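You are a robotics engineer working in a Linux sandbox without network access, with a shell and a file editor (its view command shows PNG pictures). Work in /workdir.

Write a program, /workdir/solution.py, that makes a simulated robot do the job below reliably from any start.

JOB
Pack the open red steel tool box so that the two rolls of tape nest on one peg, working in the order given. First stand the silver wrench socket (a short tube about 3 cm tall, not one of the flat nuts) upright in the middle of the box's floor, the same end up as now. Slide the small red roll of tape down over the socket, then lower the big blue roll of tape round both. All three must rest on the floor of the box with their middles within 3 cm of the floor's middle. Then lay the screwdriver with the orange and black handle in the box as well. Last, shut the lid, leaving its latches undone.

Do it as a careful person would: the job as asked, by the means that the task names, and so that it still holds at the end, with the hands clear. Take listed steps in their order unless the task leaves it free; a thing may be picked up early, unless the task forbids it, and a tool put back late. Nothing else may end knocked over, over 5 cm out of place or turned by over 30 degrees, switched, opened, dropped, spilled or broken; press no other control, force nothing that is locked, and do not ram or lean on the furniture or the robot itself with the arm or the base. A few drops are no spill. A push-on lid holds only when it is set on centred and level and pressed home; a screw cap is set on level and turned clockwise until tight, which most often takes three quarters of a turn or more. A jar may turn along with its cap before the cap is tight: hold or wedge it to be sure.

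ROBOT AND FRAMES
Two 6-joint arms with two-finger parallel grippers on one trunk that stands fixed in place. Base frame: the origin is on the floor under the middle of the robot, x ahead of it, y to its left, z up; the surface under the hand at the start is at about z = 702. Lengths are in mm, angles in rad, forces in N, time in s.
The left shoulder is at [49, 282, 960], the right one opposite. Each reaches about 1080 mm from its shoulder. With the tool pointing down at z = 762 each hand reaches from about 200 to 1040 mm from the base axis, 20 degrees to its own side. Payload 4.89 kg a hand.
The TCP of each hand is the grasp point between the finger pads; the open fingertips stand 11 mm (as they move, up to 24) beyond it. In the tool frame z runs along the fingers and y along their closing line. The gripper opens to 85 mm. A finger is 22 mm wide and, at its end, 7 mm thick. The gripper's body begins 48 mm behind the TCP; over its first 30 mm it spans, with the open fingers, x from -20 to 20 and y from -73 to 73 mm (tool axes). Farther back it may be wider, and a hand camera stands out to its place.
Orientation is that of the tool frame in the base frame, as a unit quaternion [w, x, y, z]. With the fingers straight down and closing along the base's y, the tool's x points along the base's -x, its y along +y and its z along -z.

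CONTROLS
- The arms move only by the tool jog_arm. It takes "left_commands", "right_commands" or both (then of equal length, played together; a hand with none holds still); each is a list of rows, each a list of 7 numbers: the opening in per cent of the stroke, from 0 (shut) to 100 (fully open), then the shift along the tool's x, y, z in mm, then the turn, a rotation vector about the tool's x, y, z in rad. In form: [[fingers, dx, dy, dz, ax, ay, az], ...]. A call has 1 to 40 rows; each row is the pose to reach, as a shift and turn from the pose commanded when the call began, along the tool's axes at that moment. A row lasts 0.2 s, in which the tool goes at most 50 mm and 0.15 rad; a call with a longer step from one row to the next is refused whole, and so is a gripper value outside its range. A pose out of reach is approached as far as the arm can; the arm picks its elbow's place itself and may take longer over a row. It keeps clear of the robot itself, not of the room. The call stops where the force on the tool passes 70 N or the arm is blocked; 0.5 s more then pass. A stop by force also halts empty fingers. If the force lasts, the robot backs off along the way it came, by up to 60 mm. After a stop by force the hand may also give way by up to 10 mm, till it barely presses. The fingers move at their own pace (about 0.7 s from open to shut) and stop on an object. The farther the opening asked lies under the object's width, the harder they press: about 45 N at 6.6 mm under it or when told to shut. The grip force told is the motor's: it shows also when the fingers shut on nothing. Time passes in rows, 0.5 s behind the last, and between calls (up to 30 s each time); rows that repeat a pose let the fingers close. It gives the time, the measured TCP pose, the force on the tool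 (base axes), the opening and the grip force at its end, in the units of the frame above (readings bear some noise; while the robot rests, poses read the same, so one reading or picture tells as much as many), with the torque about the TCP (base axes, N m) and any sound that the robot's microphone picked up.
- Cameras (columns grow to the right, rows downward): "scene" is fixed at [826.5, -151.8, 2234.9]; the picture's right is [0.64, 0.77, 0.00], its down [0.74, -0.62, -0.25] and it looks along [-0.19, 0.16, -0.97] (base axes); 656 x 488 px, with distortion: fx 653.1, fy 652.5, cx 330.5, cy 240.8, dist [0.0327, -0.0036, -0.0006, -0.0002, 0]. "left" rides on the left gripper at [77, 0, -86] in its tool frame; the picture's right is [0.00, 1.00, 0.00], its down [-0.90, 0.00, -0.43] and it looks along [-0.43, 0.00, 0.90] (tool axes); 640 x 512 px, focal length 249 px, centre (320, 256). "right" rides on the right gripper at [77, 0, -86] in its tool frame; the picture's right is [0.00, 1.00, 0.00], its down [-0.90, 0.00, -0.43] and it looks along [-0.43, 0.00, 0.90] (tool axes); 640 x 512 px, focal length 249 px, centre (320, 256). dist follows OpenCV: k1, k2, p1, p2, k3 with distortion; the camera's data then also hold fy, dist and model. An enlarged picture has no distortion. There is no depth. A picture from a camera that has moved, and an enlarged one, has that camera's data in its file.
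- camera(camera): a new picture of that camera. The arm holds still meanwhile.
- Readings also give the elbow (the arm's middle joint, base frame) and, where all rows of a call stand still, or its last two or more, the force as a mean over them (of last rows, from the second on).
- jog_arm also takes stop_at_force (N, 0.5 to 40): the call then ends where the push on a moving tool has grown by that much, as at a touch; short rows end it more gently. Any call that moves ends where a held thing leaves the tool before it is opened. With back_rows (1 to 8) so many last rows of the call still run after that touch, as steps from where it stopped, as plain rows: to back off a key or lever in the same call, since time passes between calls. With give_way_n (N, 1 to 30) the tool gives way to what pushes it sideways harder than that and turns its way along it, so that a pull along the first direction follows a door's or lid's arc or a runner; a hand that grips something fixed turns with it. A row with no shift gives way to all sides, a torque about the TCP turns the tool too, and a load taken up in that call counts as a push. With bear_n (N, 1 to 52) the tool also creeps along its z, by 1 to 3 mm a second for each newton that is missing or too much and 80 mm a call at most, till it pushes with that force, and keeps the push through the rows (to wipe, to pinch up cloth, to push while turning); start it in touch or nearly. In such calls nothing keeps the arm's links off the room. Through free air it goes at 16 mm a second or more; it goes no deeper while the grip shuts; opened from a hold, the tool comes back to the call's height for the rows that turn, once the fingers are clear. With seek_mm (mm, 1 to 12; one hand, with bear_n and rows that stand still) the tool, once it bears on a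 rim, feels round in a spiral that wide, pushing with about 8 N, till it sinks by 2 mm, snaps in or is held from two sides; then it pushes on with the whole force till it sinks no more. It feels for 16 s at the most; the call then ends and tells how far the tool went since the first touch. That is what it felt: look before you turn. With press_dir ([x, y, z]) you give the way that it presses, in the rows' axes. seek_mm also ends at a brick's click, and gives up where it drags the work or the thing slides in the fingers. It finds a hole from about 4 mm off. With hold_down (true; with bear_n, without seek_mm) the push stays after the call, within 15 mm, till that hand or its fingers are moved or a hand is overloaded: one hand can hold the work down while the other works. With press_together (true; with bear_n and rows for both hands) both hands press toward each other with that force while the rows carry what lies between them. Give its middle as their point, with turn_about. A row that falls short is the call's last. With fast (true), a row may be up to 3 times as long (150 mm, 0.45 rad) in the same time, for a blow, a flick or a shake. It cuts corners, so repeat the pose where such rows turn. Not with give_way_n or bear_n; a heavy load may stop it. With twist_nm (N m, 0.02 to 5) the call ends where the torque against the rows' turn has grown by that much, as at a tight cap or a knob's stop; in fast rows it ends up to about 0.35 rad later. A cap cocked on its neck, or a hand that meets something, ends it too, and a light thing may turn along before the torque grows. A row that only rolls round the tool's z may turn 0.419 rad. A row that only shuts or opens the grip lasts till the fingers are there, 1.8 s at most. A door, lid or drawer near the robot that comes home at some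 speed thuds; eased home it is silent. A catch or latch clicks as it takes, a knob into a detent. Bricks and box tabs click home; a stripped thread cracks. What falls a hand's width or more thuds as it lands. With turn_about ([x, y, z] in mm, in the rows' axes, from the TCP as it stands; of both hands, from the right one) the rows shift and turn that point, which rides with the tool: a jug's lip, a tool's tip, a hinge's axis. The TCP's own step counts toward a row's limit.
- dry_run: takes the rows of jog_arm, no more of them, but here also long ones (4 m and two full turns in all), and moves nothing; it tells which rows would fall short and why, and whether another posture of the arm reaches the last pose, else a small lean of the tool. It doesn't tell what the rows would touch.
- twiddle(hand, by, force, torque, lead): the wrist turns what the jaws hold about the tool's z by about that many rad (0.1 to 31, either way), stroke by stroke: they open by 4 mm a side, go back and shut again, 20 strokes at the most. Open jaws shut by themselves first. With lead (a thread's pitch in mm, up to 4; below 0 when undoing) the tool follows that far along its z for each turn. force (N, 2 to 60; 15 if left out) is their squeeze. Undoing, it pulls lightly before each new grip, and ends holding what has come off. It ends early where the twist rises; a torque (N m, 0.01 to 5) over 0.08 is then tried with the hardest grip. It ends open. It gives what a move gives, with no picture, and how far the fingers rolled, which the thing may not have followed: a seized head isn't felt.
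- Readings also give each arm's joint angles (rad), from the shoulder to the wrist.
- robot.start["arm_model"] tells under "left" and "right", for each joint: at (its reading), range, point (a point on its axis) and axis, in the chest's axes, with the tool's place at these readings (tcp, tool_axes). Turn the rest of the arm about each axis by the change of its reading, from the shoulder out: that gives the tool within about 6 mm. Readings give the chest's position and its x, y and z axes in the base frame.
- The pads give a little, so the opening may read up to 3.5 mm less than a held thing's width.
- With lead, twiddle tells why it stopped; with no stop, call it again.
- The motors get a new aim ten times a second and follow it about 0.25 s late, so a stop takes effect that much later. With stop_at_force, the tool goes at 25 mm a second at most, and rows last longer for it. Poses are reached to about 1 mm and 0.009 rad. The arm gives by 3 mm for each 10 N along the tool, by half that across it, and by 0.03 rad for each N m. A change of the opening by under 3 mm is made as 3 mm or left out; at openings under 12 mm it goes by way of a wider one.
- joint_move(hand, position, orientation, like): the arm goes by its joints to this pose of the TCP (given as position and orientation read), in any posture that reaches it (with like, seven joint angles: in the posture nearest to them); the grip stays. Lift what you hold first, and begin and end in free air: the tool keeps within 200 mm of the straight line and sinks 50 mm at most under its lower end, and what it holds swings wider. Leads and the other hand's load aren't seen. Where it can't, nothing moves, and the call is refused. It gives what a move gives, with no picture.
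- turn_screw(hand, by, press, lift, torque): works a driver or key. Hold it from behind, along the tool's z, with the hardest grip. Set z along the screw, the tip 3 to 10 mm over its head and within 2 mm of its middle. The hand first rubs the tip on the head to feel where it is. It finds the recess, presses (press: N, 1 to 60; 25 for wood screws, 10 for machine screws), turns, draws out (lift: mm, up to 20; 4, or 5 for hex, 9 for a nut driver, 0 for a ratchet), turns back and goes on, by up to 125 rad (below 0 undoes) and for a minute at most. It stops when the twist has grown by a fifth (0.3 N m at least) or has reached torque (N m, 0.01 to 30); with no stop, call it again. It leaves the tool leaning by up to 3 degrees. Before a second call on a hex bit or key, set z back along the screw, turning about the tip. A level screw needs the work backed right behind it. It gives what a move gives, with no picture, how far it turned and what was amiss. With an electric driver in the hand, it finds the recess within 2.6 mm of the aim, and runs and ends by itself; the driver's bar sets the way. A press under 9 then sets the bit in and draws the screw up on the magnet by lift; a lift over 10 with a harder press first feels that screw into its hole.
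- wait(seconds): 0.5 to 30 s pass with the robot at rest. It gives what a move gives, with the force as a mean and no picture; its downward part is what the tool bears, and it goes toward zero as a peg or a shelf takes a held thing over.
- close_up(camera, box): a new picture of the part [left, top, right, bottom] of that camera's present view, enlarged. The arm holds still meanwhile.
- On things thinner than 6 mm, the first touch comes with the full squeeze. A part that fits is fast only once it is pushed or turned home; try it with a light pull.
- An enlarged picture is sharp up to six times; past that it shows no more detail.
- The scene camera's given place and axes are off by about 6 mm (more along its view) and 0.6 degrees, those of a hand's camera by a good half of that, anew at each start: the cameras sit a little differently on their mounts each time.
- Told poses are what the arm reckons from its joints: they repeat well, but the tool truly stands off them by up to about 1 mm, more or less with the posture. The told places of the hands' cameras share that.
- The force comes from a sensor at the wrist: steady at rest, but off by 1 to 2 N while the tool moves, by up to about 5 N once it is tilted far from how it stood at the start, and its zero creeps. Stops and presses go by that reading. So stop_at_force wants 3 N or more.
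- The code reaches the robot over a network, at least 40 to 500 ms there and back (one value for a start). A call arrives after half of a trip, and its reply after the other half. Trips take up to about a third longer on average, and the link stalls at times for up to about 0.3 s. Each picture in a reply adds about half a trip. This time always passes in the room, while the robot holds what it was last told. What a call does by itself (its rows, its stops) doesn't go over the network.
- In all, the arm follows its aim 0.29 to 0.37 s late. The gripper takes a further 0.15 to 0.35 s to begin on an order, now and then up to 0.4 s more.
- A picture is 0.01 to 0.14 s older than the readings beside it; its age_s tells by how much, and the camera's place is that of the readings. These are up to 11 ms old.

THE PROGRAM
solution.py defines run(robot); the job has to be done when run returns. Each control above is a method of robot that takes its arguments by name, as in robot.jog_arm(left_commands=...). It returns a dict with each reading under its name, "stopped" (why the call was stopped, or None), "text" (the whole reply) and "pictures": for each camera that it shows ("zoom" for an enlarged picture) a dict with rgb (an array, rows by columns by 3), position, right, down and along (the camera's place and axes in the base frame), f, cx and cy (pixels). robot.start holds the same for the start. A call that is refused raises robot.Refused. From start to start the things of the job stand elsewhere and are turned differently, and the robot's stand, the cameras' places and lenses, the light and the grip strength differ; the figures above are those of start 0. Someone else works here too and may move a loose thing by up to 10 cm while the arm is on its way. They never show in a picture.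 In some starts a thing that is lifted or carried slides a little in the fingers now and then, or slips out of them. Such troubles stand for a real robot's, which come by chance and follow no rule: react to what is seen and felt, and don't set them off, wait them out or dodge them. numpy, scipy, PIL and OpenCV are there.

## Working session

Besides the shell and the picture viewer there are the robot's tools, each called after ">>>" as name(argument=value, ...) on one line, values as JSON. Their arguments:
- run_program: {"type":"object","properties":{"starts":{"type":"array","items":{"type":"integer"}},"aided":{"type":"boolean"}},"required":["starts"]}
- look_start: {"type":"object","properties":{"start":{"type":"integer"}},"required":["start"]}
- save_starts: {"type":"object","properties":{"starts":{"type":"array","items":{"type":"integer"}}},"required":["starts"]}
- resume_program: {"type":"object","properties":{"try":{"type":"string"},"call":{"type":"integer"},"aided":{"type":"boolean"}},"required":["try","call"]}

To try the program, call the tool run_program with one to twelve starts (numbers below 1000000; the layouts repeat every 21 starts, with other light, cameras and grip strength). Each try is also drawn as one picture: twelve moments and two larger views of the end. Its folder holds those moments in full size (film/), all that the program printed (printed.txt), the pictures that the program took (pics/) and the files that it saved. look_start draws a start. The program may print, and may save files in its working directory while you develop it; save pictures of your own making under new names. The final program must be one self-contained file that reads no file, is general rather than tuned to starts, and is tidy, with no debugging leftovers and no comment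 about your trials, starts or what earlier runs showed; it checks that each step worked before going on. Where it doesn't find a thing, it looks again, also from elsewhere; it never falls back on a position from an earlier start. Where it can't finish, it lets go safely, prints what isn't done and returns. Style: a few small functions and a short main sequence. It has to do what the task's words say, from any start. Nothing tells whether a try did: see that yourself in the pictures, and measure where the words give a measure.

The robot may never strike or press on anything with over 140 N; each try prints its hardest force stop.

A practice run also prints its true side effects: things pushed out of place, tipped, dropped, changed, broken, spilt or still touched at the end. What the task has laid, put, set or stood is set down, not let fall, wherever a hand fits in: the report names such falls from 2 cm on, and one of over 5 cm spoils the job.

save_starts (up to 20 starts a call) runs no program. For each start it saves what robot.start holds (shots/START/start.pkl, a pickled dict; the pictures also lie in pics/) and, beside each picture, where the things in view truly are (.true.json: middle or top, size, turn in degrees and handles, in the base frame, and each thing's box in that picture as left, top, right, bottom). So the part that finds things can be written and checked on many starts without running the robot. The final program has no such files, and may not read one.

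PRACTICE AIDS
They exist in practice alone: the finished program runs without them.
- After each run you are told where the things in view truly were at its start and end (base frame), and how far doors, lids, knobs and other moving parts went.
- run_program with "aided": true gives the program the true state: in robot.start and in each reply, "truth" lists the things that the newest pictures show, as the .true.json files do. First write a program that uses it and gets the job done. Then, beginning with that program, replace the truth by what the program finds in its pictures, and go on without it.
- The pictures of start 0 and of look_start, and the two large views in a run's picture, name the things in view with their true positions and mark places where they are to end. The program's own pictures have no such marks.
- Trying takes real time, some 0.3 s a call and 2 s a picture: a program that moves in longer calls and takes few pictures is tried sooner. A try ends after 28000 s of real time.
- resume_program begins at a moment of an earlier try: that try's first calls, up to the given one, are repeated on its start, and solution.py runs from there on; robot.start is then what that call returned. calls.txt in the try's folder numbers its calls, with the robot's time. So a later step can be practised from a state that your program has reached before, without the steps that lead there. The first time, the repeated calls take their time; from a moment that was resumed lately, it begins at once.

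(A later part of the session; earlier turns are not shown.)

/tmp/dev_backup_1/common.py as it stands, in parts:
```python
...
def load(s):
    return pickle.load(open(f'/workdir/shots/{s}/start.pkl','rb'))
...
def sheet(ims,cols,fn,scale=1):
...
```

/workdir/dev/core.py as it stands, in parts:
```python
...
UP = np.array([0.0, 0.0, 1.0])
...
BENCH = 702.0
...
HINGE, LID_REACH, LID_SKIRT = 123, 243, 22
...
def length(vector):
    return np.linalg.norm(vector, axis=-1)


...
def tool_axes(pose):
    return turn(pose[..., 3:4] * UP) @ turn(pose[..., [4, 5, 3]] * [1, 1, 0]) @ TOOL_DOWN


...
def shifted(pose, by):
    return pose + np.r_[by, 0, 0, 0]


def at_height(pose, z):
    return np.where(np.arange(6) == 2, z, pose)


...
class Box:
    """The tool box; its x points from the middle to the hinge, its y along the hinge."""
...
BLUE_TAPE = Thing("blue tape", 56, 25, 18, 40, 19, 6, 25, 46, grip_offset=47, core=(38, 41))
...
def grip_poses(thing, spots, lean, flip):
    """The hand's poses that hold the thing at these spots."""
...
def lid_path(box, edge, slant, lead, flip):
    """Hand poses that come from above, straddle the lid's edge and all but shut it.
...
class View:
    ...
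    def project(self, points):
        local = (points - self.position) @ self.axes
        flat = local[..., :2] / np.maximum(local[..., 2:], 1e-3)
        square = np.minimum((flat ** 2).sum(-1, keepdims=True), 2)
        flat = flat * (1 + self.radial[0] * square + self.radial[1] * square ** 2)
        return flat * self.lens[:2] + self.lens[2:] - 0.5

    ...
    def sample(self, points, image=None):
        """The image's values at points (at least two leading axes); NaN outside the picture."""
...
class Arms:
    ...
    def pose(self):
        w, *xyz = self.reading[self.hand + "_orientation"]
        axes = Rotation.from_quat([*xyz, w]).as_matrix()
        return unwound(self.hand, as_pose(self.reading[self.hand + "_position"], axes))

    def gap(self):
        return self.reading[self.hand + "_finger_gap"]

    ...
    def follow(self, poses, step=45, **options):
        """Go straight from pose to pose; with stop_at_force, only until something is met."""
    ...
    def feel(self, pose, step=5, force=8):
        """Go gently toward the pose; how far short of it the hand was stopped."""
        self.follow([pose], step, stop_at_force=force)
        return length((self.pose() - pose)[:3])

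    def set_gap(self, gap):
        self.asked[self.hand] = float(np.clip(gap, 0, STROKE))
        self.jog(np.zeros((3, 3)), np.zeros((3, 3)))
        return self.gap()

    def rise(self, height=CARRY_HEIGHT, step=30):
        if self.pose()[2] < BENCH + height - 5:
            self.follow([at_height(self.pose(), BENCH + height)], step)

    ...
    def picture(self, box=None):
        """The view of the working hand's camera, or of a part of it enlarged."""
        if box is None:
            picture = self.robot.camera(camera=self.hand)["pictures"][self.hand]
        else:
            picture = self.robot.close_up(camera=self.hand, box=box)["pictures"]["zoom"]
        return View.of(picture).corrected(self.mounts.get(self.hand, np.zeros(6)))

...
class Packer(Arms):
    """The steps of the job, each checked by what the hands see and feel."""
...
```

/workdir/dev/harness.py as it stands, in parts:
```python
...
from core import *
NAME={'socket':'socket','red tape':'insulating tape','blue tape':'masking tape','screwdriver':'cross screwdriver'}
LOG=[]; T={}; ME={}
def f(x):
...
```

```bash
cd /workdir/runs && for d in 01[3-8]_*; do [ -f $d/out.txt ] && python - $d <<'E'
import sys,re
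d=sys.argv[1]; out=[]; cur=''
for l in open(d+'/out.txt'):
    m=re.search(r'best_move Move\((\w+)',l)
    if m: cur=m.group(1)[:3]; lean=l.split('] rel')[0].split()[-1]
    m=re.search(r'take gap ([\d.]+) force ([\d.]+)',l)
    if m: out.append(f'{cur}:{m.group(1)}/{float(m.group(2)):.0f}')
    if 'STOP' in l and 'left the tool' in l: out[-1]+='!'+('F' if 'forced' in l else re.search(r'row (\d+)',l).group(1))
print(d,' '.join(out))
E
done; grep -n -i "blue\|masking" 010_start2/printed.txt | head
```

```text
013_start42 
013_start43 soc:20.8/41 red:61.3/40 blu:18.1/41 scr:33.5/41
013_start44 soc:22.9/42 red:60.3/42 blu:18.8/43 scr:33.1/42!6 scr:33.1/42
013_start45 soc:20.8/21 red:62.0/20!15 red:62.0/21 blu:18.9/21 scr:33.2/21!6 scr:33.2/21
013_start46 soc:20.8/34 red:60.8/34
013_start47 soc:20.8/41 red:62.1/41 blu:18.9/40 scr:33.3/41
013_start48 
013_start49 soc:23.6/43 red:61.6/43 blu:19.2/43 scr:33.6/43
013_start50 
013_start51 soc:23.9/42 red:61.7/41!4 red:61.1/41 blu:19.2/42 scr:33.2/42
013_start52 soc:20.8/41 red:61.7/40 blu:18.9/41 scr:33.5/42
014_start44 
015_start44 
016_start42 soc:23.1/35 red:60.1/34 blu:16.7/35 scr:33.2/35
016_start46 soc:20.8/34 red:60.8/33 blu:18.0/34 scr:33.2/34
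016_start48 soc:24.0/42 red:61.2/42 blu:18.0/42 scr:33.3/42
016_start50 
016_start53 soc:23.5/31 red:61.7/32 blu:18.0/32 scr:33.6/32
016_start54 soc:20.8/41 red:60.4/41 blu:18.8/41 scr:33.3/41
016_start55 soc:21.1/38 red:61.9/38 blu:18.4/39 scr:33.1/39
016_start56 
016_start57 soc:23.0/20 red:61.9/20 blu:17.6/21 scr:33.1/21
016_start58 soc:20.7/42 red:60.3/42 blu:16.8/42 scr:33.6/42
017_start50 soc:21.2/26 red:62.0/26!7 red:61.2/26 blu:17.2/26 scr:33.2/26
017_start56 soc:23.7/28 red:60.9/28 blu:19.5/28!6 blu:19.2/28!6 blu:16.5/28 scr:33.3/28
017_start59 soc:23.2/43 red:61.6/42 blu:19.6/43 scr:33.6/42
017_start60 soc:20.9/35 red:60.7/35 blu:19.2/35 scr:33.1/34
017_start61 soc:22.4/25 red:60.8/25 blu:19.3/25 scr:33.3/24
017_start62 soc:23.1/35!20
018_start0 soc:23.2/44!F red:61.9/45 blu:16.8/45 scr:33.3/45
018_start1 soc:24.0/41!F soc:28.0/41 soc:24.0/41 soc:24.0/41 red:61.6/41 blu:17.9/41!7 blu:19.2/41!6 blu:18.9/41 scr:33.6/41
018_start2 soc:20.8/21!F red:60.5/21 blu:18.9/21!6 blu:17.3/21!5 blu:18.9/21!6 blu:16.6/21!5 blu:16.3/22!6
018_start3 soc:20.8/29!F red:61.9/29 blu:18.7/29 scr:33.3/29
018_start4 soc:20.7/44!F red:60.7/43 blu:17.9/44 scr:33.1/44
018_start5 soc:20.8/38!F soc:24.5/38 soc:20.8/38 red:62.0/37 blu:18.8/38 scr:33.5/38
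```

```bash
cd /workdir/dev && sed -n 138,146p ../runs/018_start2/calls.txt | cut -c1-200; rm chaos.json; cat > exp1.py <<'E'
import harness,core
from core import *
from harness import T,f
def main(robot):
    p=Packer(robot); p.hand='left'; p.asked['left']=40
    def show(tag):
        p.picture(); t=T['masking tape']; print(tag,'tcp',f(p.pose()[:3]),'gap',p.gap(),'rel',np.round(np.array(t['centre'])-p.pose()[:3],0),'tilt',t['tilt'],'F',p.reading['left_force'],p.reading['left_ft_torque'],p.reading['time'])
    for k,(depth,step) in enumerate([(6,30),(6,30),(6,10),(6,10),(15,30),(15,30),(15,30),(10,30),(10,30),(10,30),(6,30),(6,30)]):
        print('--- depth',depth,'step',step)
        p.set_gap(40); p.rise(); p.picture()
        th=replace(BLUE_TAPE,grip_depth=depth)
        spot=np.r_[T['masking tape']['centre'][:2],702,5.5]
        grip=grip_poses(th,spot,0,0)
        p.follow([at_height(grip,BENCH+100)]); p.feel(grip); p.set_gap(0); show('grip')
        try:
            p.rise(step=step); show('up')
            p.follow([shifted(p.pose(),[0,-100,0]),p.pose()]); show('moved')
            p.feel(shifted(grip,12*UP)); show('down'); p.feel(shifted(grip,-5*UP),1.2,5)
        except Mishap: print('SLIP'); show('after')
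E
cat > ../solution.py <<'E'
import sys; sys.path.insert(0,'/workdir/dev')
import harness,exp1
def run(robot): harness.run(robot,exp1.main)
E
```

```text
138 324.1 s jog_arm
139 328.8 s jog_arm
140 329.0 s camera
141 332.8 s jog_arm
142 334.7 s jog_arm
143 336.5 s jog_arm
144 338.6 s jog_arm
145 340.7 s jog_arm
146 344.4 s jog_arm
```

>>> resume_program(try="018_start2", call=140, aided=true)

```text
start 2: the program ran to its end; ended at 578 s after 136 calls; force stops 0; side effects: tape roll is still touched; socket was dropped, not set down; socket was let fall 6 cm into its place; picture: runs/019_start2/film.png
truly, at the start (base frame, mm): socket middle [543.0, 49.0, 716.0], turned 149.0 degrees; red tool box top [739.0, 189.0, 705.0], turned -91.0 degrees; insulating tape middle [384.0, -421.0, 711.0], turned -138.0 degrees; masking tape middle [362.0, -161.0, 714.0], turned -51.0 degrees; cross screwdriver middle [504.0, -86.0, 717.0], turned -101.0 degrees; tool box lid middle [905.0, 186.0, 896.0], turned to 100.0 degrees (shut 0.0, open 100.0); crimper anvil middle [574.0, 276.0, 819.0], slid to -0.0 (shut 0.0, open 11.0); left tool box latch middle [599.0, 332.0, 754.0], turned to 55.3 degrees (shut 0.0, open 60.0); crimper jaws middle [538.0, 272.0, 728.0], turned to -0.0 degrees (shut 0.0, open 6.0); rubber mallet middle [444.0, 247.0, 732.0], turned -127.0 degrees; corner bead crimper middle [554.0, 416.0, 746.0], turned -84.0 degrees; red tool box middle [739.0, 189.0, 740.0], turned -91.0 degrees; right tool box latch middle [592.0, 53.0, 752.0], turned to 60.0 degrees (shut 0.0, open 60.0); spark plugs carton middle [615.0, -125.0, 729.0], turned -99.0 degrees; blue brake pad box lid middle [633.0, 537.0, 756.0], turned to -0.0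 degrees (shut 0.0, open 150.0)
truly, at the end (base frame, mm): socket middle [740.0, 192.0, 719.0], turned 162.0 degrees; red tool box top [739.0, 189.0, 705.0], turned -91.0 degrees; insulating tape middle [740.0, 191.0, 714.0], turned 177.0 degrees; masking tape middle [385.0, -148.0, 715.0], turned -90.0 degrees; cross screwdriver middle [504.0, -86.0, 717.0], turned -101.0 degrees; tool box lid middle [905.0, 186.0, 896.0], turned to 100.0 degrees (shut 0.0, open 100.0); spark plugs carton middle [615.0, -125.0, 729.0], turned -99.0 degrees; right tool box latch middle [592.0, 53.0, 752.0], turned to 60.0 degrees (shut 0.0, open 60.0); fuel bottle cap middle [650.0, -700.0, 886.0], turned -90.0 degrees; crimper jaws middle [538.0, 272.0, 728.0], turned to -0.0 degrees (shut 0.0, open 6.0); crimper anvil middle [574.0, 276.0, 819.0], slid to -0.0 (shut 0.0, open 11.0); rubber mallet middle [444.0, 247.0, 732.0], turned -127.0 degrees; red tool box middle [739.0, 189.0, 740.0], turned -91.0 degrees
truly, parts that move: tool box lid turns from 0 (shut) to 100 (open) degrees: 100 at the start, 100 to 100 on the way, 100 at the end; crimper anvil slides from 0 (shut) to 11 (open) mm: -0 at the start, -0 to -0 on the way, -0 at the end; left tool box latch turns from 0 (shut) to 60 (open) degrees: 55.3 at the start, 55.3 to 55.4 on the way, 55.4 at the end; crimper jaws turns from 0 (shut) to 6 (open) degrees: -0 at the start, -0 to -0 on the way, -0 at the end; right tool box latch turns from 0 (shut) to 60 (open) degrees: 60 at the start, 60 to 60 on the way, 60 at the end; blue brake pad box lid turns from 0 (shut) to 150 (open) degrees: -0 at the start, -0 to -0 on the way, -0 at the end; white hub carton right flap turns from -90 (shut) to 176 (open) degrees: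 175 at the start, 175 to 175 on the way, 175 at the end; green brake pad box lid turns from 0 (shut) to 150 (open) degrees: -0 at the start, -0 to -0 on the way, -0 at the end
```

```bash
cd /workdir/dev && grep -v "STOP\|!!\|feel short" ../runs/019_start2/out.txt | cut -c1-170
```

```text
--- depth 6 step 30
grip tcp [395.5 -128.2 739.2] gap 19.2 rel [-32. -33. -24.] tilt 0 F [-0.2, 0.0, 0.3] [-0.02, -0.03, 0.01] 340.2
SLIP
after tcp [395.4 -129.2 880.6] gap 0.0 rel [ -31.  -35. -167.] tilt 0 F [-0.1, 0.5, -0.3] [-0.05, -0.02, -0.01] 342.5
--- depth 6 step 30
grip tcp [397.0 -130.5 738.8] gap 18.2 rel [-32. -32. -24.] tilt 0 F [0.0, -0.1, 0.1] [-0.01, -0.04, 0.0] 352.9
SLIP
after tcp [397.8 -130.5 863.4] gap 0.0 rel [ -17.  -26. -149.] tilt 0 F [-0.5, 0.1, -0.4] [0.0, -0.05, 0.0] 355.0
--- depth 6 step 10
grip tcp [414.3 -122.5 739.1] gap 18.9 rel [-32. -32. -24.] tilt 0 F [-0.1, 0.0, 0.4] [0.02, -0.05, 0.0] 366.6
   SOUND heard: thud 370.4
SLIP
after tcp [413.5 -123.0 863.3] gap 0.0 rel [ -30.  -32. -149.] tilt 0 F [-0.1, 0.3, -0.4] [-0.04, -0.01, 0.0] 370.4
--- depth 6 step 10
grip tcp [416.1 -121.6 739.0] gap 17.3 rel [-32. -32. -24.] tilt 0 F [0.2, 0.7, 0.2] [-0.15, 0.06, -0.02] 381.9
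SLIP
after tcp [415.9 -122.2 822.4] gap 0.0 rel [ -33.  -34. -108.] tilt 0 F [0.2, 0.3, 0.2] [-0.05, 0.03, -0.01] 384.9
--- depth 15 step 30
grip tcp [416.6 -123.0 729.8] gap 16.6 rel [-32. -32. -15.] tilt 0 F [-0.2, 0.3, 1.6] [0.06, 0.06, -0.02] 397.3
SLIP
after tcp [415.7 -123.4 882.4] gap 0.0 rel [ -36.  -33. -168.] tilt 0 F [0.2, 0.2, 0.0] [-0.03, 0.03, -0.04] 399.8
--- depth 15 step 30
grip tcp [413.2 -122.2 730.2] gap 16.6 rel [-32. -33. -15.] tilt 0 F [-0.2, 0.0, 0.4] [-0.01, -0.05, 0.0] 410.5
up tcp [413.5 -122.7 881.7] gap 16.6 rel [-32. -32. -16.] tilt 0 F [-0.4, 0.4, -1.5] [-0.04, -0.09, -0.01] 413.3
moved tcp [412.9 -123.2 881.6] gap 16.6 rel [-33. -32. -16.] tilt 0 F [-0.4, 0.0, -0.9] [0.04, -0.11, -0.03] 416.2
down tcp [413.7 -122.5 742.4] gap 16.6 rel [-33. -32. -16.] tilt 0 F [0.1, 0.2, -0.4] [-0.01, -0.01, 0.0] 423.3
--- depth 15 step 30
grip tcp [414.1 -122.0 729.7] gap 16.6 rel [-32. -32. -15.] tilt 0 F [-0.1, 0.7, 0.1] [-0.11, 0.03, -0.02] 439.8
up tcp [413.9 -122.0 882.2] gap 16.6 rel [-32. -32. -15.] tilt 0 F [-0.4, 0.2, -1.3] [0.0, -0.09, -0.01] 442.6
moved tcp [414.1 -121.9 881.7] gap 16.6 rel [-32. -32. -15.] tilt 0 F [-0.3, 0.1, -0.7] [0.02, -0.07, -0.01] 445.5
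down tcp [413.6 -121.5 742.4] gap 16.3 rel [-33. -32. -20.] tilt 0 F [-0.5, 0.7, -0.6] [-0.06, -0.1, 0.01] 452.7
--- depth 10 step 30
grip tcp [414.9 -121.9 734.3] gap 16.3 rel [-32. -32. -19.] tilt 0 F [0.2, 0.2, 0.7] [-0.03, -0.05, 0.01] 467.8
up tcp [414.6 -122.3 882.1] gap 16.3 rel [-32. -33. -20.] tilt 0 F [-0.1, 0.4, -1.3] [-0.03, -0.03, -0.03] 470.4
moved tcp [414.5 -122.3 882.3] gap 16.3 rel [-32. -33. -22.] tilt 0 F [-0.2, 0.5, -0.9] [-0.04, -0.06, -0.02] 473.1
   SOUND heard: thud 476.8
SLIP
after tcp [415.1 -122.3 822.1] gap 0.0 rel [ -33.  -34. -108.] tilt 0 F [-0.2, 0.1, 0.0] [-0.02, -0.02, 0.0] 476.8
--- depth 10 step 30
grip tcp [415.6 -122.7 734.3] gap 16.3 rel [-33. -32. -19.] tilt 0 F [0.4, 0.4, 0.9] [-0.03, -0.02, -0.01] 489.3
up tcp [414.8 -123.7 882.5] gap 16.3 rel [-32. -32. -24.] tilt 1 F [-0.4, 0.1, -1.1] [0.01, -0.08, -0.02] 491.9
moved tcp [414.5 -123.7 882.3] gap 16.3 rel [-32. -32. -23.] tilt 1 F [0.1, 0.1, -1.0] [0.0, 0.0, -0.01] 494.7
down tcp [415.8 -122.4 746.5] gap 16.3 rel [-32. -33. -22.] tilt 1 F [0.0, 0.2, -0.7] [0.0, -0.02, 0.0] 501.9
--- depth 10 step 30
grip tcp [416.5 -121.9 735.1] gap 16.3 rel [-32. -32. -20.] tilt 0 F [-0.5, 0.4, 1.5] [0.02, 0.03, 0.01] 518.0
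up tcp [415.7 -121.7 882.1] gap 16.3 rel [-32. -32. -21.] tilt 0 F [0.4, 0.7, -0.9] [-0.07, 0.02, -0.01] 520.6
moved tcp [415.7 -121.4 881.9] gap 16.3 rel [-33. -33. -21.] tilt 0 F [0.2, 0.2, -0.5] [-0.01, -0.01, -0.02] 523.5
down tcp [416.6 -122.0 746.9] gap 16.3 rel [-32. -32. -21.] tilt 0 F [-0.1, 0.4, -0.7] [-0.03, -0.05, -0.01] 530.4
--- depth 6 step 30
grip tcp [418.2 -120.8 738.8] gap 16.3 rel [-32. -32. -24.] tilt 0 F [-0.3, 0.2, 0.4] [-0.07, -0.06, -0.02] 546.5
up tcp [417.2 -121.4 881.4] gap 16.3 rel [-32. -33. -24.] tilt 0 F [0.5, 0.7, -1.6] [-0.07, 0.05, -0.02] 549.0
   SOUND heard: thud 551.9
SLIP
after tcp [417.5 -121.3 881.4] gap 0.0 rel [ -34.  -28. -167.] tilt 0 F [0.0, 0.5, -0.1] [-0.07, -0.02, 0.0] 551.9
--- depth 6 step 30
grip tcp [418.2 -115.5 739.2] gap 16.3 rel [-32. -32. -24.] tilt 0 F [-0.2, 0.1, 0.4] [-0.05, -0.03, -0.02] 562.2
up tcp [417.7 -115.1 882.5] gap 16.3 rel [-32. -33. -26.] tilt 0 F [0.4, 0.5, -1.0] [-0.05, 0.03, -0.03] 564.9
moved tcp [417.6 -114.7 882.5] gap 16.3 rel [-32. -32. -30.] tilt 1 F [-0.2, -0.1, -1.1] [0.03, -0.06, -0.02] 567.6
down tcp [417.4 -116.7 750.2] gap 16.3 rel [-32. -32. -30.] tilt 1 F [-0.1, 0.1, -0.6] [0.01, -0.03, 0.0] 574.6
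cpu 1 calls 136
```

```bash
cd /workdir/dev && cat > exp1.py <<'E'
import harness,core,pickle
from core import *
def main(robot):
    p=Packer(robot); p.hand='left'; p.asked['left']=40; out=[]
    p.rise(); p.follow([np.r_[420,-20,900,-0.6,0,0]])
    for g in (18,40):
        p.set_gap(g); p.set_gap(g); out.append((p.pose(),p.gap(),p.picture([220,220,420,420])))
    # the other hand looks from the side
    p.follow([np.r_[480,-60,900,np.pi/2,0,0]]); p.set_gap(18); left=p.pose()
    p.hand='right'; p.follow([np.r_[480,-420,1100,1.57,0,0],np.r_[480,-300,900,1.57,0,-0.9]])
    out.append((left,18,p.picture()))
    v=out[-1][2]; c=v.project(left[:3]); out.append((left,18,p.picture([int(c[0]-50),int(c[1]-50),int(c[0]+50),int(c[1]+50)])))
    pickle.dump(out,open('finger.pkl','wb'))
E
```

```text
(no output)
```

>>> resume_program(try="018_start2", call=140, aided=true)

```text
start 2: the program ran to its end; ended at 352 s after 13 calls; force stops 0; side effects: socket was dropped, not set down; socket was let fall 6 cm into its place; picture: runs/020_start2/film.png
truly, at the start (base frame, mm): socket middle [543.0, 49.0, 716.0], turned 149.0 degrees; red tool box top [739.0, 189.0, 705.0], turned -91.0 degrees; insulating tape middle [384.0, -421.0, 711.0], turned -138.0 degrees; masking tape middle [362.0, -161.0, 714.0], turned -51.0 degrees; cross screwdriver middle [504.0, -86.0, 717.0], turned -101.0 degrees; tool box lid middle [905.0, 186.0, 896.0], turned to 100.0 degrees (shut 0.0, open 100.0); crimper anvil middle [574.0, 276.0, 819.0], slid to -0.0 (shut 0.0, open 11.0); left tool box latch middle [599.0, 332.0, 754.0], turned to 55.3 degrees (shut 0.0, open 60.0); crimper jaws middle [538.0, 272.0, 728.0], turned to -0.0 degrees (shut 0.0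, open 6.0); rubber mallet middle [444.0, 247.0, 732.0], turned -127.0 degrees; corner bead crimper middle [554.0, 416.0, 746.0], turned -84.0 degrees; red tool box middle [739.0, 189.0, 740.0], turned -91.0 degrees; right tool box latch middle [592.0, 53.0, 752.0], turned to 60.0 degrees (shut 0.0, open 60.0); spark plugs carton middle [615.0, -125.0, 729.0], turned -99.0 degrees; blue brake pad box lid middle [633.0, 537.0, 756.0], turned to -0.0 degrees (shut 0.0, open 150.0)
truly, at the end (base frame, mm): socket middle [740.0, 192.0, 719.0], turned 162.0 degrees; red tool box top [739.0, 189.0, 705.0], turned -91.0 degrees; insulating tape middle [740.0, 191.0, 714.0], turned 177.0 degrees; masking tape middle [362.0, -161.0, 714.0], turned -51.0 degrees; cross screwdriver middle [504.0, -86.0, 717.0], turned -101.0 degrees; tool box lid middle [905.0, 186.0, 896.0], turned to 100.0 degrees (shut 0.0, open 100.0); right tool box latch middle [592.0, 53.0, 752.0], turned to 60.0 degrees (shut 0.0, open 60.0); spark plugs carton middle [615.0, -125.0, 729.0], turned -99.0 degrees; crimper anvil middle [574.0, 276.0, 819.0], slid to -0.0 (shut 0.0, open 11.0); crimper jaws middle [538.0, 272.0, 728.0], turned to -0.0 degrees (shut 0.0, open 6.0); red tool box middle [739.0, 189.0, 740.0], turned -91.0 degrees; rubber mallet middle [444.0, 247.0, 732.0], turned -127.0 degrees; left tool box latch middle [599.0, 332.0, 754.0], turned to 55.4 degrees (shut 0.0, open 60.0); rubber stamp middle [870.0, -190.0, 741.0], turned -80.0 degrees
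truly, parts that move: tool box lid turns from 0 (shut) to 100 (open) degrees: 100 at the start, 100 to 100 on the way, 100 at the end; crimper anvil slides from 0 (shut) to 11 (open) mm: -0 at the start, -0 to -0 on the way, -0 at the end; left tool box latch turns from 0 (shut) to 60 (open) degrees: 55.3 at the start, 55.3 to 55.4 on the way, 55.4 at the end; crimper jaws turns from 0 (shut) to 6 (open) degrees: -0 at the start, -0 to -0 on the way, -0 at the end; right tool box latch turns from 0 (shut) to 60 (open) degrees: 60 at the start, 60 to 60 on the way, 60 at the end; blue brake pad box lid turns from 0 (shut) to 150 (open) degrees: -0 at the start, -0 to -0 on the way, -0 at the end
```

```bash
cd /workdir/dev && cat ../runs/020_start2/out.txt; python - <<'E'
import pickle
from core import *
from common import sheet
out=pickle.load(open('../runs/020_start2/finger.pkl','rb'))
ims=[]
for pose,g,v in (out[0],out[1],out[3]):
    ax=tool_axes(pose); res=0.125
    y,z=np.meshgrid(np.arange(-40,40,res),np.arange(-35,35,res))
    x0=11 if v is not out[3][2] else 0
    P=pose[:3]+x0*ax[:,0]+y[...,None]*ax[:,1]+z[...,None]*ax[:,2]
    im=np.uint8(np.clip(np.nan_to_num(v.sample(P))/255,0,1)**0.6*255).copy()
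    for k in range(-40,41,5):
        X=int((k+40)/res); cv2.line(im,(X,0),(X,10),(255,255,0)); 
        if k%10==0: cv2.putText(im,str(k),(X-8,24),0,.4,(255,255,0))
    for k in range(-35,36,5):
        Y=int((k+35)/res); cv2.line(im,(0,Y),(10,Y),(255,255,0)); cv2.putText(im,str(k),(12,Y+4),0,.4,(255,255,0))
    ims.append(im)
ims.append(out[2][2].rgb)
sheet(ims,2,'a.png')
E
```

```text
cpu 0 calls 13
```

View /workdir/dev/a.png

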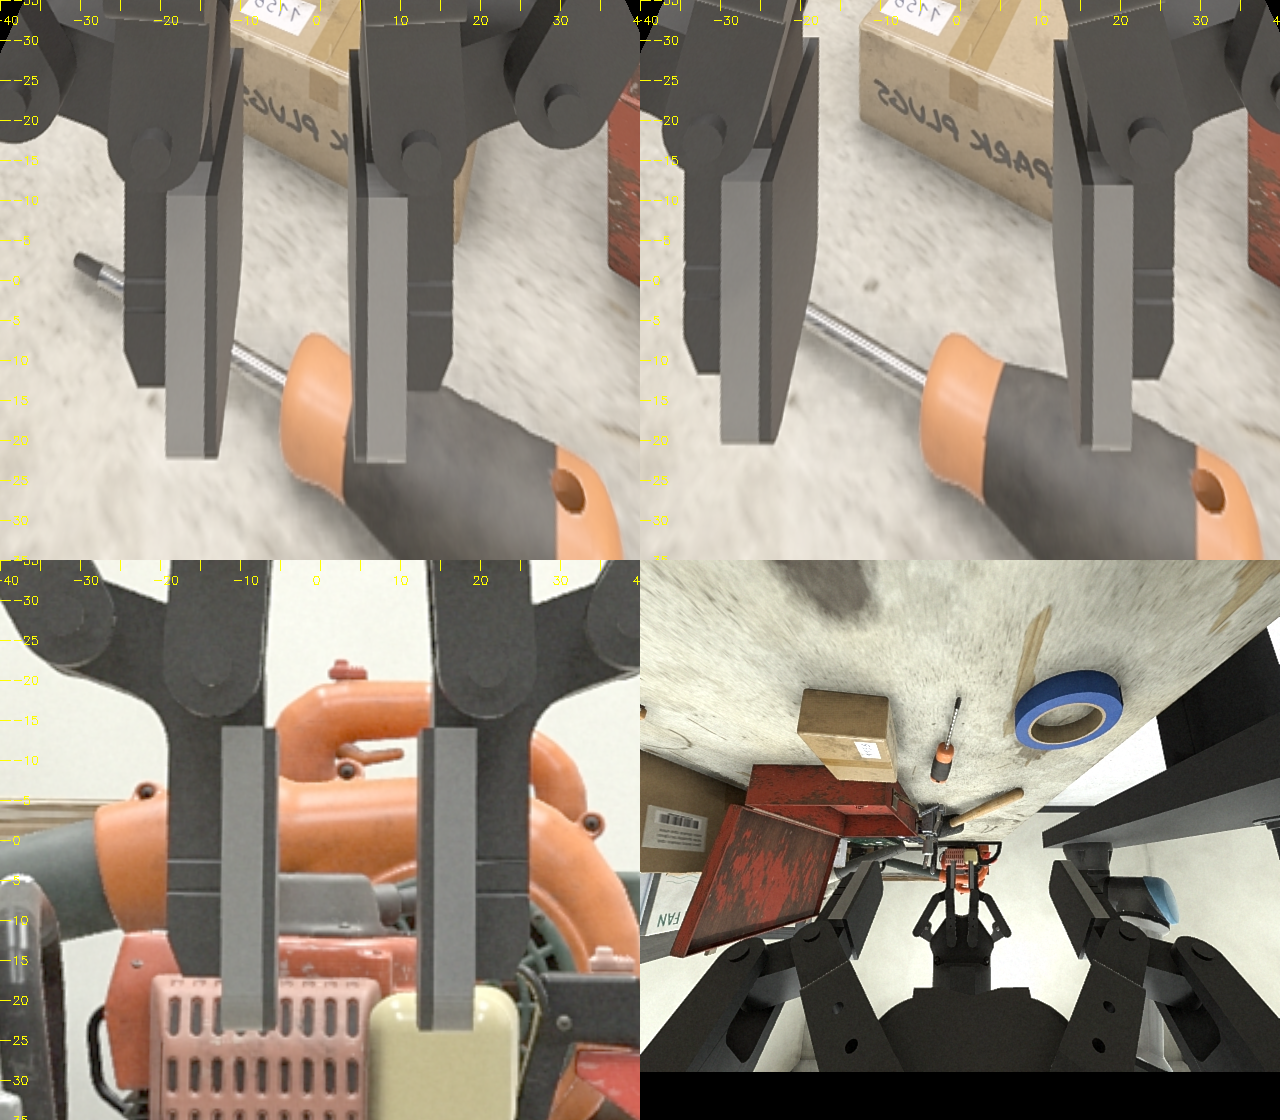

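```bash
cd /workdir/dev && cat > exp1.py <<'E'
import harness,core
from core import *
from harness import T,f
def main(robot):
    p=Packer(robot); p.hand='left'; p.asked['left']=40
    def rel():
        p.picture(); t=T['masking tape']; return f"{t['centre'][2]-p.pose()[2]:.0f}/{t['tilt']}"
    for k,depth in enumerate([16,16,6]*9):
        p.set_gap(40); p.rise(); p.picture()
        th=replace(BLUE_TAPE,grip_depth=depth)
        spot=np.r_[T['masking tape']['centre'][:2],702,5.5+k*0.01]
        grip=grip_poses(th,spot,0,0); home=grip_poses(th,np.r_[362,-161,702,spot[3]],0,0)
        p.follow([at_height(grip,BENCH+100)]); p.feel(grip); p.set_gap(0); s=[depth,p.gap(),rel()]
        try:
            p.rise(); s+=[rel()]
            p.follow([shifted(p.pose(),[0,-200,0]),at_height(home,882)]); s+=[rel()]
            p.feel(shifted(home,14*UP)); s+=[rel()]; p.feel(shifted(home,-5*UP),1.2,5)
        except Mishap: s+=['SLIP']
        print('RES',*s)
E
```

```text
(no output)
```

>>> resume_program(try="018_start2", call=140, aided=true)

```text
start 2: the program ran to its end; ended at 1033 s after 339 calls; force stops 0; side effects: tape roll is still touched; socket was dropped, not set down; socket was let fall 6 cm into its place; picture: runs/021_start2/film.png
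truly, at the start (base frame, mm): socket middle [543.0, 49.0, 716.0], turned 149.0 degrees; red tool box top [739.0, 189.0, 705.0], turned -91.0 degrees; insulating tape middle [384.0, -421.0, 711.0], turned -138.0 degrees; masking tape middle [362.0, -161.0, 714.0], turned -51.0 degrees; cross screwdriver middle [504.0, -86.0, 717.0], turned -101.0 degrees; tool box lid middle [905.0, 186.0, 896.0], turned to 100.0 degrees (shut 0.0, open 100.0); crimper anvil middle [574.0, 276.0, 819.0], slid to -0.0 (shut 0.0, open 11.0); left tool box latch middle [599.0, 332.0, 754.0], turned to 55.3 degrees (shut 0.0, open 60.0); crimper jaws middle [538.0, 272.0, 728.0], turned to -0.0 degrees (shut 0.0, open 6.0); rubber mallet middle [444.0, 247.0, 732.0], turned -127.0 degrees; corner bead crimper middle [554.0, 416.0, 746.0], turned -84.0 degrees; red tool box middle [739.0, 189.0, 740.0], turned -91.0 degrees; right tool box latch middle [592.0, 53.0, 752.0], turned to 60.0 degrees (shut 0.0, open 60.0); spark plugs carton middle [615.0, -125.0, 729.0], turned -99.0 degrees; blue brake pad box lid middle [633.0, 537.0, 756.0], turned to -0.0 degrees (shut 0.0, open 150.0)
truly, at the end (base frame, mm): socket middle [740.0, 192.0, 719.0], turned 162.0 degrees; red tool box top [739.0, 189.0, 705.0], turned -91.0 degrees; insulating tape middle [740.0, 191.0, 714.0], turned 177.0 degrees; masking tape middle [363.0, -160.0, 715.0], turned -45.0 degrees; cross screwdriver middle [504.0, -86.0, 717.0], turned -101.0 degrees; tool box lid middle [905.0, 186.0, 896.0], turned to 100.0 degrees (shut 0.0, open 100.0); spark plugs carton middle [615.0, -125.0, 729.0], turned -99.0 degrees; right tool box latch middle [592.0, 53.0, 752.0], turned to 60.0 degrees (shut 0.0, open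 60.0); fuel bottle cap middle [650.0, -700.0, 886.0], turned -90.0 degrees; crimper jaws middle [538.0, 272.0, 728.0], turned to -0.0 degrees (shut 0.0, open 6.0); rubber mallet middle [444.0, 247.0, 732.0], turned -127.0 degrees; crimper anvil middle [574.0, 276.0, 819.0], slid to -0.0 (shut 0.0, open 11.0)
truly, parts that move: tool box lid turns from 0 (shut) to 100 (open) degrees: 100 at the start, 100 to 100 on the way, 100 at the end; crimper anvil slides from 0 (shut) to 11 (open) mm: -0 at the start, -0 to -0 on the way, -0 at the end; left tool box latch turns from 0 (shut) to 60 (open) degrees: 55.3 at the start, 55.3 to 55.3 on the way, 55.3 at the end; crimper jaws turns from 0 (shut) to 6 (open) degrees: -0 at the start, -0 to -0 on the way, -0 at the end; right tool box latch turns from 0 (shut) to 60 (open) degrees: 60 at the start, 60 to 60 on the way, 60 at the end; blue brake pad box lid turns from 0 (shut) to 150 (open) degrees: -0 at the start, -0 to -0 on the way, -0 at the end
```

```bash
cd /workdir/dev && grep "RES" ../runs/021_start2/out.txt | sort -k2,2n -s
```

```text
RES 6 18.9 -24/0 -24/0 -24/0 -25/0
RES 6 17.6 -23/0 -24/0 -24/0 -24/0
RES 6 17.3 -24/0 -24/0 -25/0 -24/0
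RES 6 16.6 -24/0 SLIP
RES 6 16.6 -24/0 -53/30 SLIP
RES 6 16.3 -24/0 SLIP
RES 6 16.3 -24/0 -42/19 SLIP
RES 6 16.3 -24/0 -25/0 -24/1 -24/0
RES 6 16.3 -24/0 -25/0 -25/0 -25/0
RES 16 18.9 -14/0 -15/0 -15/0 -15/0
RES 16 18.9 -14/0 -15/0 -14/1 -14/0
RES 16 18.9 -14/0 -15/0 -15/1 -15/1
RES 16 17.6 -14/0 -14/0 -14/1 -14/0
RES 16 17.6 -15/0 -16/0 SLIP
RES 16 16.6 -14/0 -14/0 -15/0 -15/0
RES 16 16.6 -15/0 -17/0 -23/0 -23/0
RES 16 16.3 -14/0 -14/0 -14/0 -14/0
RES 16 16.3 -14/0 -15/0 -14/0 -15/0
RES 16 16.6 -14/0 -14/0 -14/0 -15/1
RES 16 17.3 -14/0 -14/0 -14/0 -15/0
RES 16 16.3 -15/0 -17/1 -16/1 -16/1
RES 16 16.6 -14/0 -18/1 -18/1 -21/1
RES 16 16.3 -14/0 SLIP
RES 16 16.6 -14/0 -17/1 -16/0 -23/0
RES 16 16.3 -14/0 SLIP
RES 16 16.3 -14/0 -15/0 -15/0 -15/0
RES 16 16.3 -14/0 -16/0 -15/0 -14/0
```

```bash
cd /workdir/dev && grep -v "find \|still" ../runs/018_start1/out.txt | cut -c1-190 | tail -16;  grep -v "find \|still\|look\|refit" ../runs/018_start1/out.txt | cut -c1-190 | sed -n '/CHAOS/,/count_packed 1/p'; head -30 ../runs/018_start0/out.txt | tail -20 | cut -c1-170
```

```text
   870 #428 plan_lid left[690.0 191.8 820.0 4.69 0.79 0.00]
   888 #432 feel short 13.3 at [947.7 186.9 1016.0] F [1.6, 0.4, -0.4]
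   !! lower_lid: Trouble("the fingers did not get round the lid's edge") pose [947.7 186.9 1016.0 -1.58 0.31 -0.00] gap 60.5 t=888.4
trying again: the fingers did not get round the lid's edge
   905 #442 look left [709.9 191.4] (200,)
   905 #442 lid_is_shut False
   909 #444 find_box (57.17 Box([803.5 188.0 702.0] -0.6 96.2))
   926 #453 look left [803.5 188.0] (600,)
   926 #453 refit_box 120.75 Box([789.3 190.3 702.0] -1.3 100.7)[789.0, 189.0, 705.0]
   939 #462 look left [789.3 190.3] (600,)
   939 #462 plan_lid left[723.9 368.1 820.5 0.58 -0.82 0.09]
   SOUND heard: thud 967.9
   985 #480 look left [709.4 192.1] (200,)
   985 #480 lid_is_shut True
done: the box is packed and shut
cpu 74 calls 481
   CHAOS ('socket', 1) 2
   STOP forced: the held thing left the tool
   !! follow: Mishap('a thing slipped out of the fingers') pose [329.7 -216.4 882.4 -0.26 0.00 0.00] gap 31.7 t=195.3
trying again: a thing slipped out of the fingers
   214 #116 count_packed 0
   230 #125 find_socket (0.87 [331.7 -241.0 705.0 0.00]) TRUE [333.0, -241.0, 712.0] tilt 90 yaw 4.0
   230 #125 socket_stance lying TRUE [333.0, -241.0, 712.0] tilt 90 yaw 4.0
   230 #125 mouth_yaw 4.75 TRUE [333.0, -241.0, 712.0] tilt 90 yaw 4.0
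   230 #125 best_move Move(socket left grip [331.7 -241.0 732.8 9.5 0.00 0.00] rel [421.7 -151.0 729.8 5.50 0.00 0.00])
   247 #131 take gap 28.0 force 40.7
   262 #135 feel short 3.5 at [421.2 -151.4 742.2] F [-0.1, 0.0, 1.3]
   264 #136 feel short 19.4 at [421.3 -151.4 742.2] F [-0.2, -0.2, 1.4]
   286 #152 count_packed 0
   301 #161 find_socket (0.88 [419.2 -148.5 705.0 0.00]) TRUE [419.0, -149.0, 712.0] tilt 90 yaw 134.0
   301 #161 socket_stance lying TRUE [419.0, -149.0, 712.0] tilt 90 yaw 134.0
   301 #161 mouth_yaw 0.77 TRUE [419.0, -149.0, 712.0] tilt 90 yaw 134.0
   301 #161 best_move Move(socket left grip [427.2 -140.8 733.3 3.91 0.00 -0.61] rel [401.8 -71.1 727.1 5.50 0.00 0.96])
   318 #167 take gap 24.0 force 40.7
   336 #172 feel short 7.6 at [401.5 -71.6 727.7] F [0.4, -1.5, 2.6]
   358 #188 count_packed 0
   374 #197 find_socket (3.12 [384.7 -55.5 705.0 0.00]) TRUE [385.0, -55.0, 716.0] tilt 0 yaw -138.0
   374 #197 socket_stance upright TRUE [385.0, -55.0, 716.0] tilt 0 yaw -138.0
   374 #197 mouth_yaw 2.37 TRUE [385.0, -55.0, 716.0] tilt 0 yaw -138.0
   374 #197 best_move Move(socket left grip [384.7 -55.5 735.8 5.52 0.00 0.00] rel [790.3 189.9 735.8 6.02 0.00 0.00])
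   393 #203 take gap 24.0 force 40.8
   410 #208 feel short 9.8 at [790.5 190.5 738.6] F [-0.1, 0.0, 0.7]
   432 #224 socket_stance upright TRUE [790.0, 190.0, 719.0] tilt 0 yaw -122.0
   432 #224 count_packed 1
   104 #49 find_socket (2.96 [316.0 -117.5 702.0 0.00]) TRUE [317.0, -118.0, 716.0] tilt 0 yaw 179.0
   119 #58 look left [316.0 -117.5] (190,)
   119 #58 find 4v socket (0.99 [316.5 -117.5 702.0 0.00]) TRUE [317.0, -118.0, 716.0] tilt 0 yaw 179.0
   119 #58 find_socket (3.08 [316.5 -117.5 702.0 0.00]) TRUE [317.0, -118.0, 716.0] tilt 0 yaw 179.0
   119 #58 best_move Move(socket left grip [316.5 -117.5 732.8 5.50 0.00 0.00] rel [739.7 240.3 735.8 6.02 0.00 0.00])
   133 #62 still_there True TRUE [317.0, -118.0, 716.0] tilt 0 yaw 179.0
   !! take: Trouble('the socket could not be gripped') pose [317.2 -117.6 732.7 -0.78 0.00 0.00] gap 0.0 t=139.3
trying again: the socket could not be gripped
   162 #79 look left [739.7 240.3] (600, 190)
   162 #79 refit_box 130.39 Box([739.8 239.7 702.0] 358.7 100.6)[739.0, 239.0, 705.0]
   162 #79 find 4v socket (0.10 [758.3 276.7 705.0 0.00]) TRUE [415.0, -105.0, 716.0] tilt 0 yaw -179.0
   162 #79 find 4v red tape (0.07 [748.3 268.7 705.0 0.00]) TRUE [435.0, -363.0, 711.0] tilt 0 yaw 119.0
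   162 #79 count_packed 0
   179 #88 look left [317.2 -117.6] (250,)
   179 #88 find 4v socket (0.94 [414.7 -104.6 702.0 0.00]) TRUE [415.0, -105.0, 716.0] tilt 0 yaw -179.0
   179 #88 find_socket (2.64 [414.7 -104.6 702.0 0.00]) TRUE [415.0, -105.0, 716.0] tilt 0 yaw -179.0
   194 #97 look left [414.7 -104.6] (190,)
   194 #97 find 4v socket (1.01 [414.7 -104.6 702.0 0.00]) TRUE [415.0, -105.0, 716.0] tilt 0 yaw -179.0
   194 #97 find_socket (4.80 [414.7 -104.6 702.0 0.00]) TRUE [415.0, -105.0, 716.0] tilt 0 yaw -179.0
   194 #97 socket_stance upright TRUE [415.0, -105.0, 716.0] tilt 0 yaw -179.0
```

```bash
cd /workdir/dev && sed -n 428,434p ../runs/018_start1/calls.txt; grep -n "refit" ../runs/018_start1/out.txt | tail -2; cat > exp1.py <<'E'
import harness,core,pickle
from core import *
from harness import T,f
def main(robot):
    p=Packer(robot); p.hand='left'; p.asked['left']=60
    box=Box(np.array([789.6,190,702]),np.radians(-1.2),np.radians(100.5))
    for lead in (0,-.2,-.4):
      for flip in (0,np.pi):
        poses=lid_path(box,np.array([-LID_REACH,0,0.]),0.,lead,flip); print(lead,flip,f(poses[1]),f(poses[2]))
        if length(tool_axes(poses[1])-tool_axes(p.pose())).max()<0.05: P=poses
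    print(f(p.pose())); print(p.feel(P[2])); print(p.reading['text'])
    p.picture()
E
```

```text
428 870.2 s close_up
429 874.9 s jog_arm
430 883.1 s jog_arm
431 885.0 s jog_arm
432 888.4 s jog_arm
433 890.3 s jog_arm
434 892.0 s jog_arm
162:   852 #419 refit_box 89.49 Box([789.9 189.9 702.0] -1.1 95.2)[789.0, 189.0, 705.0]
179:   926 #453 refit_box 120.75 Box([789.3 190.3 702.0] -1.3 100.7)[789.0, 189.0, 705.0]
```

>>> resume_program(try="018_start1", call=431, aided=true)

```text
start 1: the program crashed; ended at 885 s after 0 calls; force stops 0; side effects: none; picture: runs/022_start1/film.png
truly, at the start (base frame, mm): socket middle [388.0, -216.0, 716.0], turned 9.0 degrees; red tool box top [789.0, 189.0, 705.0], turned -91.0 degrees; insulating tape middle [391.0, -371.0, 711.0], turned 125.0 degrees; masking tape middle [574.0, -435.0, 714.0], turned 64.0 degrees; cross screwdriver middle [532.0, -148.0, 717.0], turned 63.0 degrees; tool box lid middle [955.0, 185.0, 896.0], turned to 100.0 degrees (shut 0.0, open 100.0); crimper anvil middle [624.0, 276.0, 819.0], slid to -0.0 (shut 0.0, open 11.0); right tool box latch middle [642.0, 53.0, 752.0], turned to 60.0 degrees (shut 0.0, open 60.0); crimper jaws middle [588.0, 272.0, 728.0], turned to -0.0 degrees (shut 0.0, open 6.0); rubber mallet middle [494.0, 247.0, 732.0], turned -127.0 degrees; left tool box latch middle [649.0, 332.0, 754.0], turned to 55.3 degrees (shut 0.0, open 60.0); spark plugs carton middle [665.0, -125.0, 729.0], turned -99.0 degrees; corner bead crimper middle [604.0, 416.0, 746.0], turned -84.0 degrees; red tool box middle [789.0, 189.0, 740.0], turned -91.0 degrees
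truly, at the end (base frame, mm): socket middle [790.0, 190.0, 719.0], turned -122.0 degrees; red tool box top [789.0, 189.0, 705.0], turned -91.0 degrees; insulating tape middle [792.0, 190.0, 714.0], turned 170.0 degrees; masking tape middle [793.0, 184.0, 717.0], turned 160.0 degrees; cross screwdriver middle [785.0, 275.0, 720.0], turned -152.0 degrees; tool box lid middle [955.0, 185.0, 896.0], turned to 100.0 degrees (shut 0.0, open 100.0); wrapped lamp shade middle [1135.0, 203.0, 782.0], turned -90.0 degrees; red tool box middle [789.0, 189.0, 740.0], turned -91.0 degrees; wrapped lamp shade middle [1135.0, 28.0, 782.0], turned -50.0 degrees; crimper anvil middle [624.0, 276.0, 819.0], slid to -0.0 (shut 0.0, open 11.0); fuel bottle cap middle [700.0, -700.0, 886.0], turned -90.0 degrees; red-printed nail carton front flap middle [1193.0, 412.0, 806.0], turned to 176.0 degrees (shut -90.0, open 176.0); big carton middle [1256.0, 115.0, 797.0], turned -90.0 degrees; left tool box latch middle [649.0, 332.0, 754.0], turned to 55.4 degrees (shut 0.0, open 60.0); right tool box latch middle [642.0, 53.0, 752.0], turned to 60.0 degrees (shut 0.0, open 60.0)
truly, parts that move: tool box lid turns from 0 (shut) to 100 (open) degrees: 100 at the start, 100 to 100 on the way, 100 at the end; crimper anvil slides from 0 (shut) to 11 (open) mm: -0 at the start, -0 to -0 on the way, -0 at the end; right tool box latch turns from 0 (shut) to 60 (open) degrees: 60 at the start, 60 to 60 on the way, 60 at the end; crimper jaws turns from 0 (shut) to 6 (open) degrees: -0 at the start, -0 to -0 on the way, -0 at the end; left tool box latch turns from 0 (shut) to 60 (open) degrees: 55.3 at the start, 55.3 to 55.4 on the way, 55.4 at the end; green brake pad box lid turns from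 0 (shut) to 150 (open) degrees: -0 at the start, -0 to -0 on the way, -0 at the end; blue brake pad box lid turns from 0 (shut) to 150 (open) degrees: -0 at the start, -0 to -0 on the way, -0 at the end; red-printed nail carton front flap turns from -90 (shut) to 176 (open) degrees: 176 at the start, 176 to 176 on the way, 176 at the end
Traceback (most recent call last):
  File "solution.py", line 3, in run
    def run(robot): harness.run(robot,exp1.main)
                    ~~~~~~~~~~~^^^^^^^^^^^^^^^^^
  File "/workdir/dev/harness.py", line 88, in run
    try: (main or core.run)(spy)
         ~~~~~~~~~~~~~~~~~~^^^^^
  File "/workdir/dev/exp1.py", line 11, in main
    print(f(p.pose())); print(p.feel(P[2])); print(p.reading['text'])
                                     ^
UnboundLocalError: cannot access local variable 'P' where it is not associated with a value
```

```bash
cd /workdir/runs && for d in 01[6-8]_*; do echo $d $(grep refit_box $d/out.txt | sed -E 's/.*refit_box ([0-9]+).* ([0-9.]+)\).*/\1:\2/'); done; cd ../dev; python - <<'E'
import pickle
from core import *
from common import sheet
L=pickle.load(open('../runs/018_start1/log.pkl','rb'))
print([(e['tag'],e['time']) for e in L][-5:])
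E
```

```text
016_start42 123:100.6 119:100.5 120:100.6 120:100.6 120:100.6
016_start46 117:100.3 124:100.3 121:100.3 121:100.3 122:100.6
016_start48 136:100.4 133:100.3 134:100.3 134:100.3 132:100.3 133:100.3
016_start50 114:100.5 117:100.5 118:100.5 117:100.4 115:100.4 118:100.5
016_start53 130:100.5 126:100.5 124:100.6 125:100.6 127:100.6
016_start54 120:100.2 128:100.4 128:100.4 127:100.4 126:100.4 126:100.4
016_start55 127:100.2 135:100.2 132:100.2 134:100.3 137:100.3 139:100.2
016_start56 109:100.5 116:100.5 116:100.5 117:100.4 118:100.4 118:100.4
016_start57 121:100.3 114:100.4 119:100.4 116:100.5 118:100.4
016_start58 118:100.3 118:100.3 118:100.4 119:100.3 117:100.3
017_start50 110:100.4 115:100.5 114:100.5 115:100.5 115:100.5 116:100.4
017_start56 109:100.4 119:100.5 115:100.5 118:100.5 116:100.5 118:100.4 119:100.5
017_start59 129:100.2 130:100.2 131:100.3 131:100.4 130:100.4
017_start60 130:100.4 124:100.4 126:100.4 125:100.4 127:100.5
017_start61 122:100.5 116:100.6 120:100.6 120:100.6 119:100.6
017_start62 127:100.4 127:100.4 126:100.5 127:100.5 129:100.6 127:100.6 125:100.5
018_start0 124:100.6 130:100.6 127:100.6 129:100.6 132:100.5 126:100.5
018_start1 93:95.2 89:95.0 92:95.1 92:95.1 92:95.1 90:95.1 89:95.2 90:95.1 91:95.1 90:95.2 89:95.2 120:100.7
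018_start2 122:100.5 126:100.5 127:100.5 124:100.4 125:100.4 127:100.5 129:100.5
018_start3 128:100.5 129:100.5 129:100.5 129:100.5 133:100.5 130:100.5
018_start4 120:100.7 120:100.8 116:100.8 120:100.7 119:100.6
018_start5 129:100.5 126:100.5 126:100.5 127:100.5 128:100.5 126:100.5 129:100.5
[('look', 870.1), ('look', 904.9), ('look', 925.6), ('look', 939.4), ('look', 985.3)]
```

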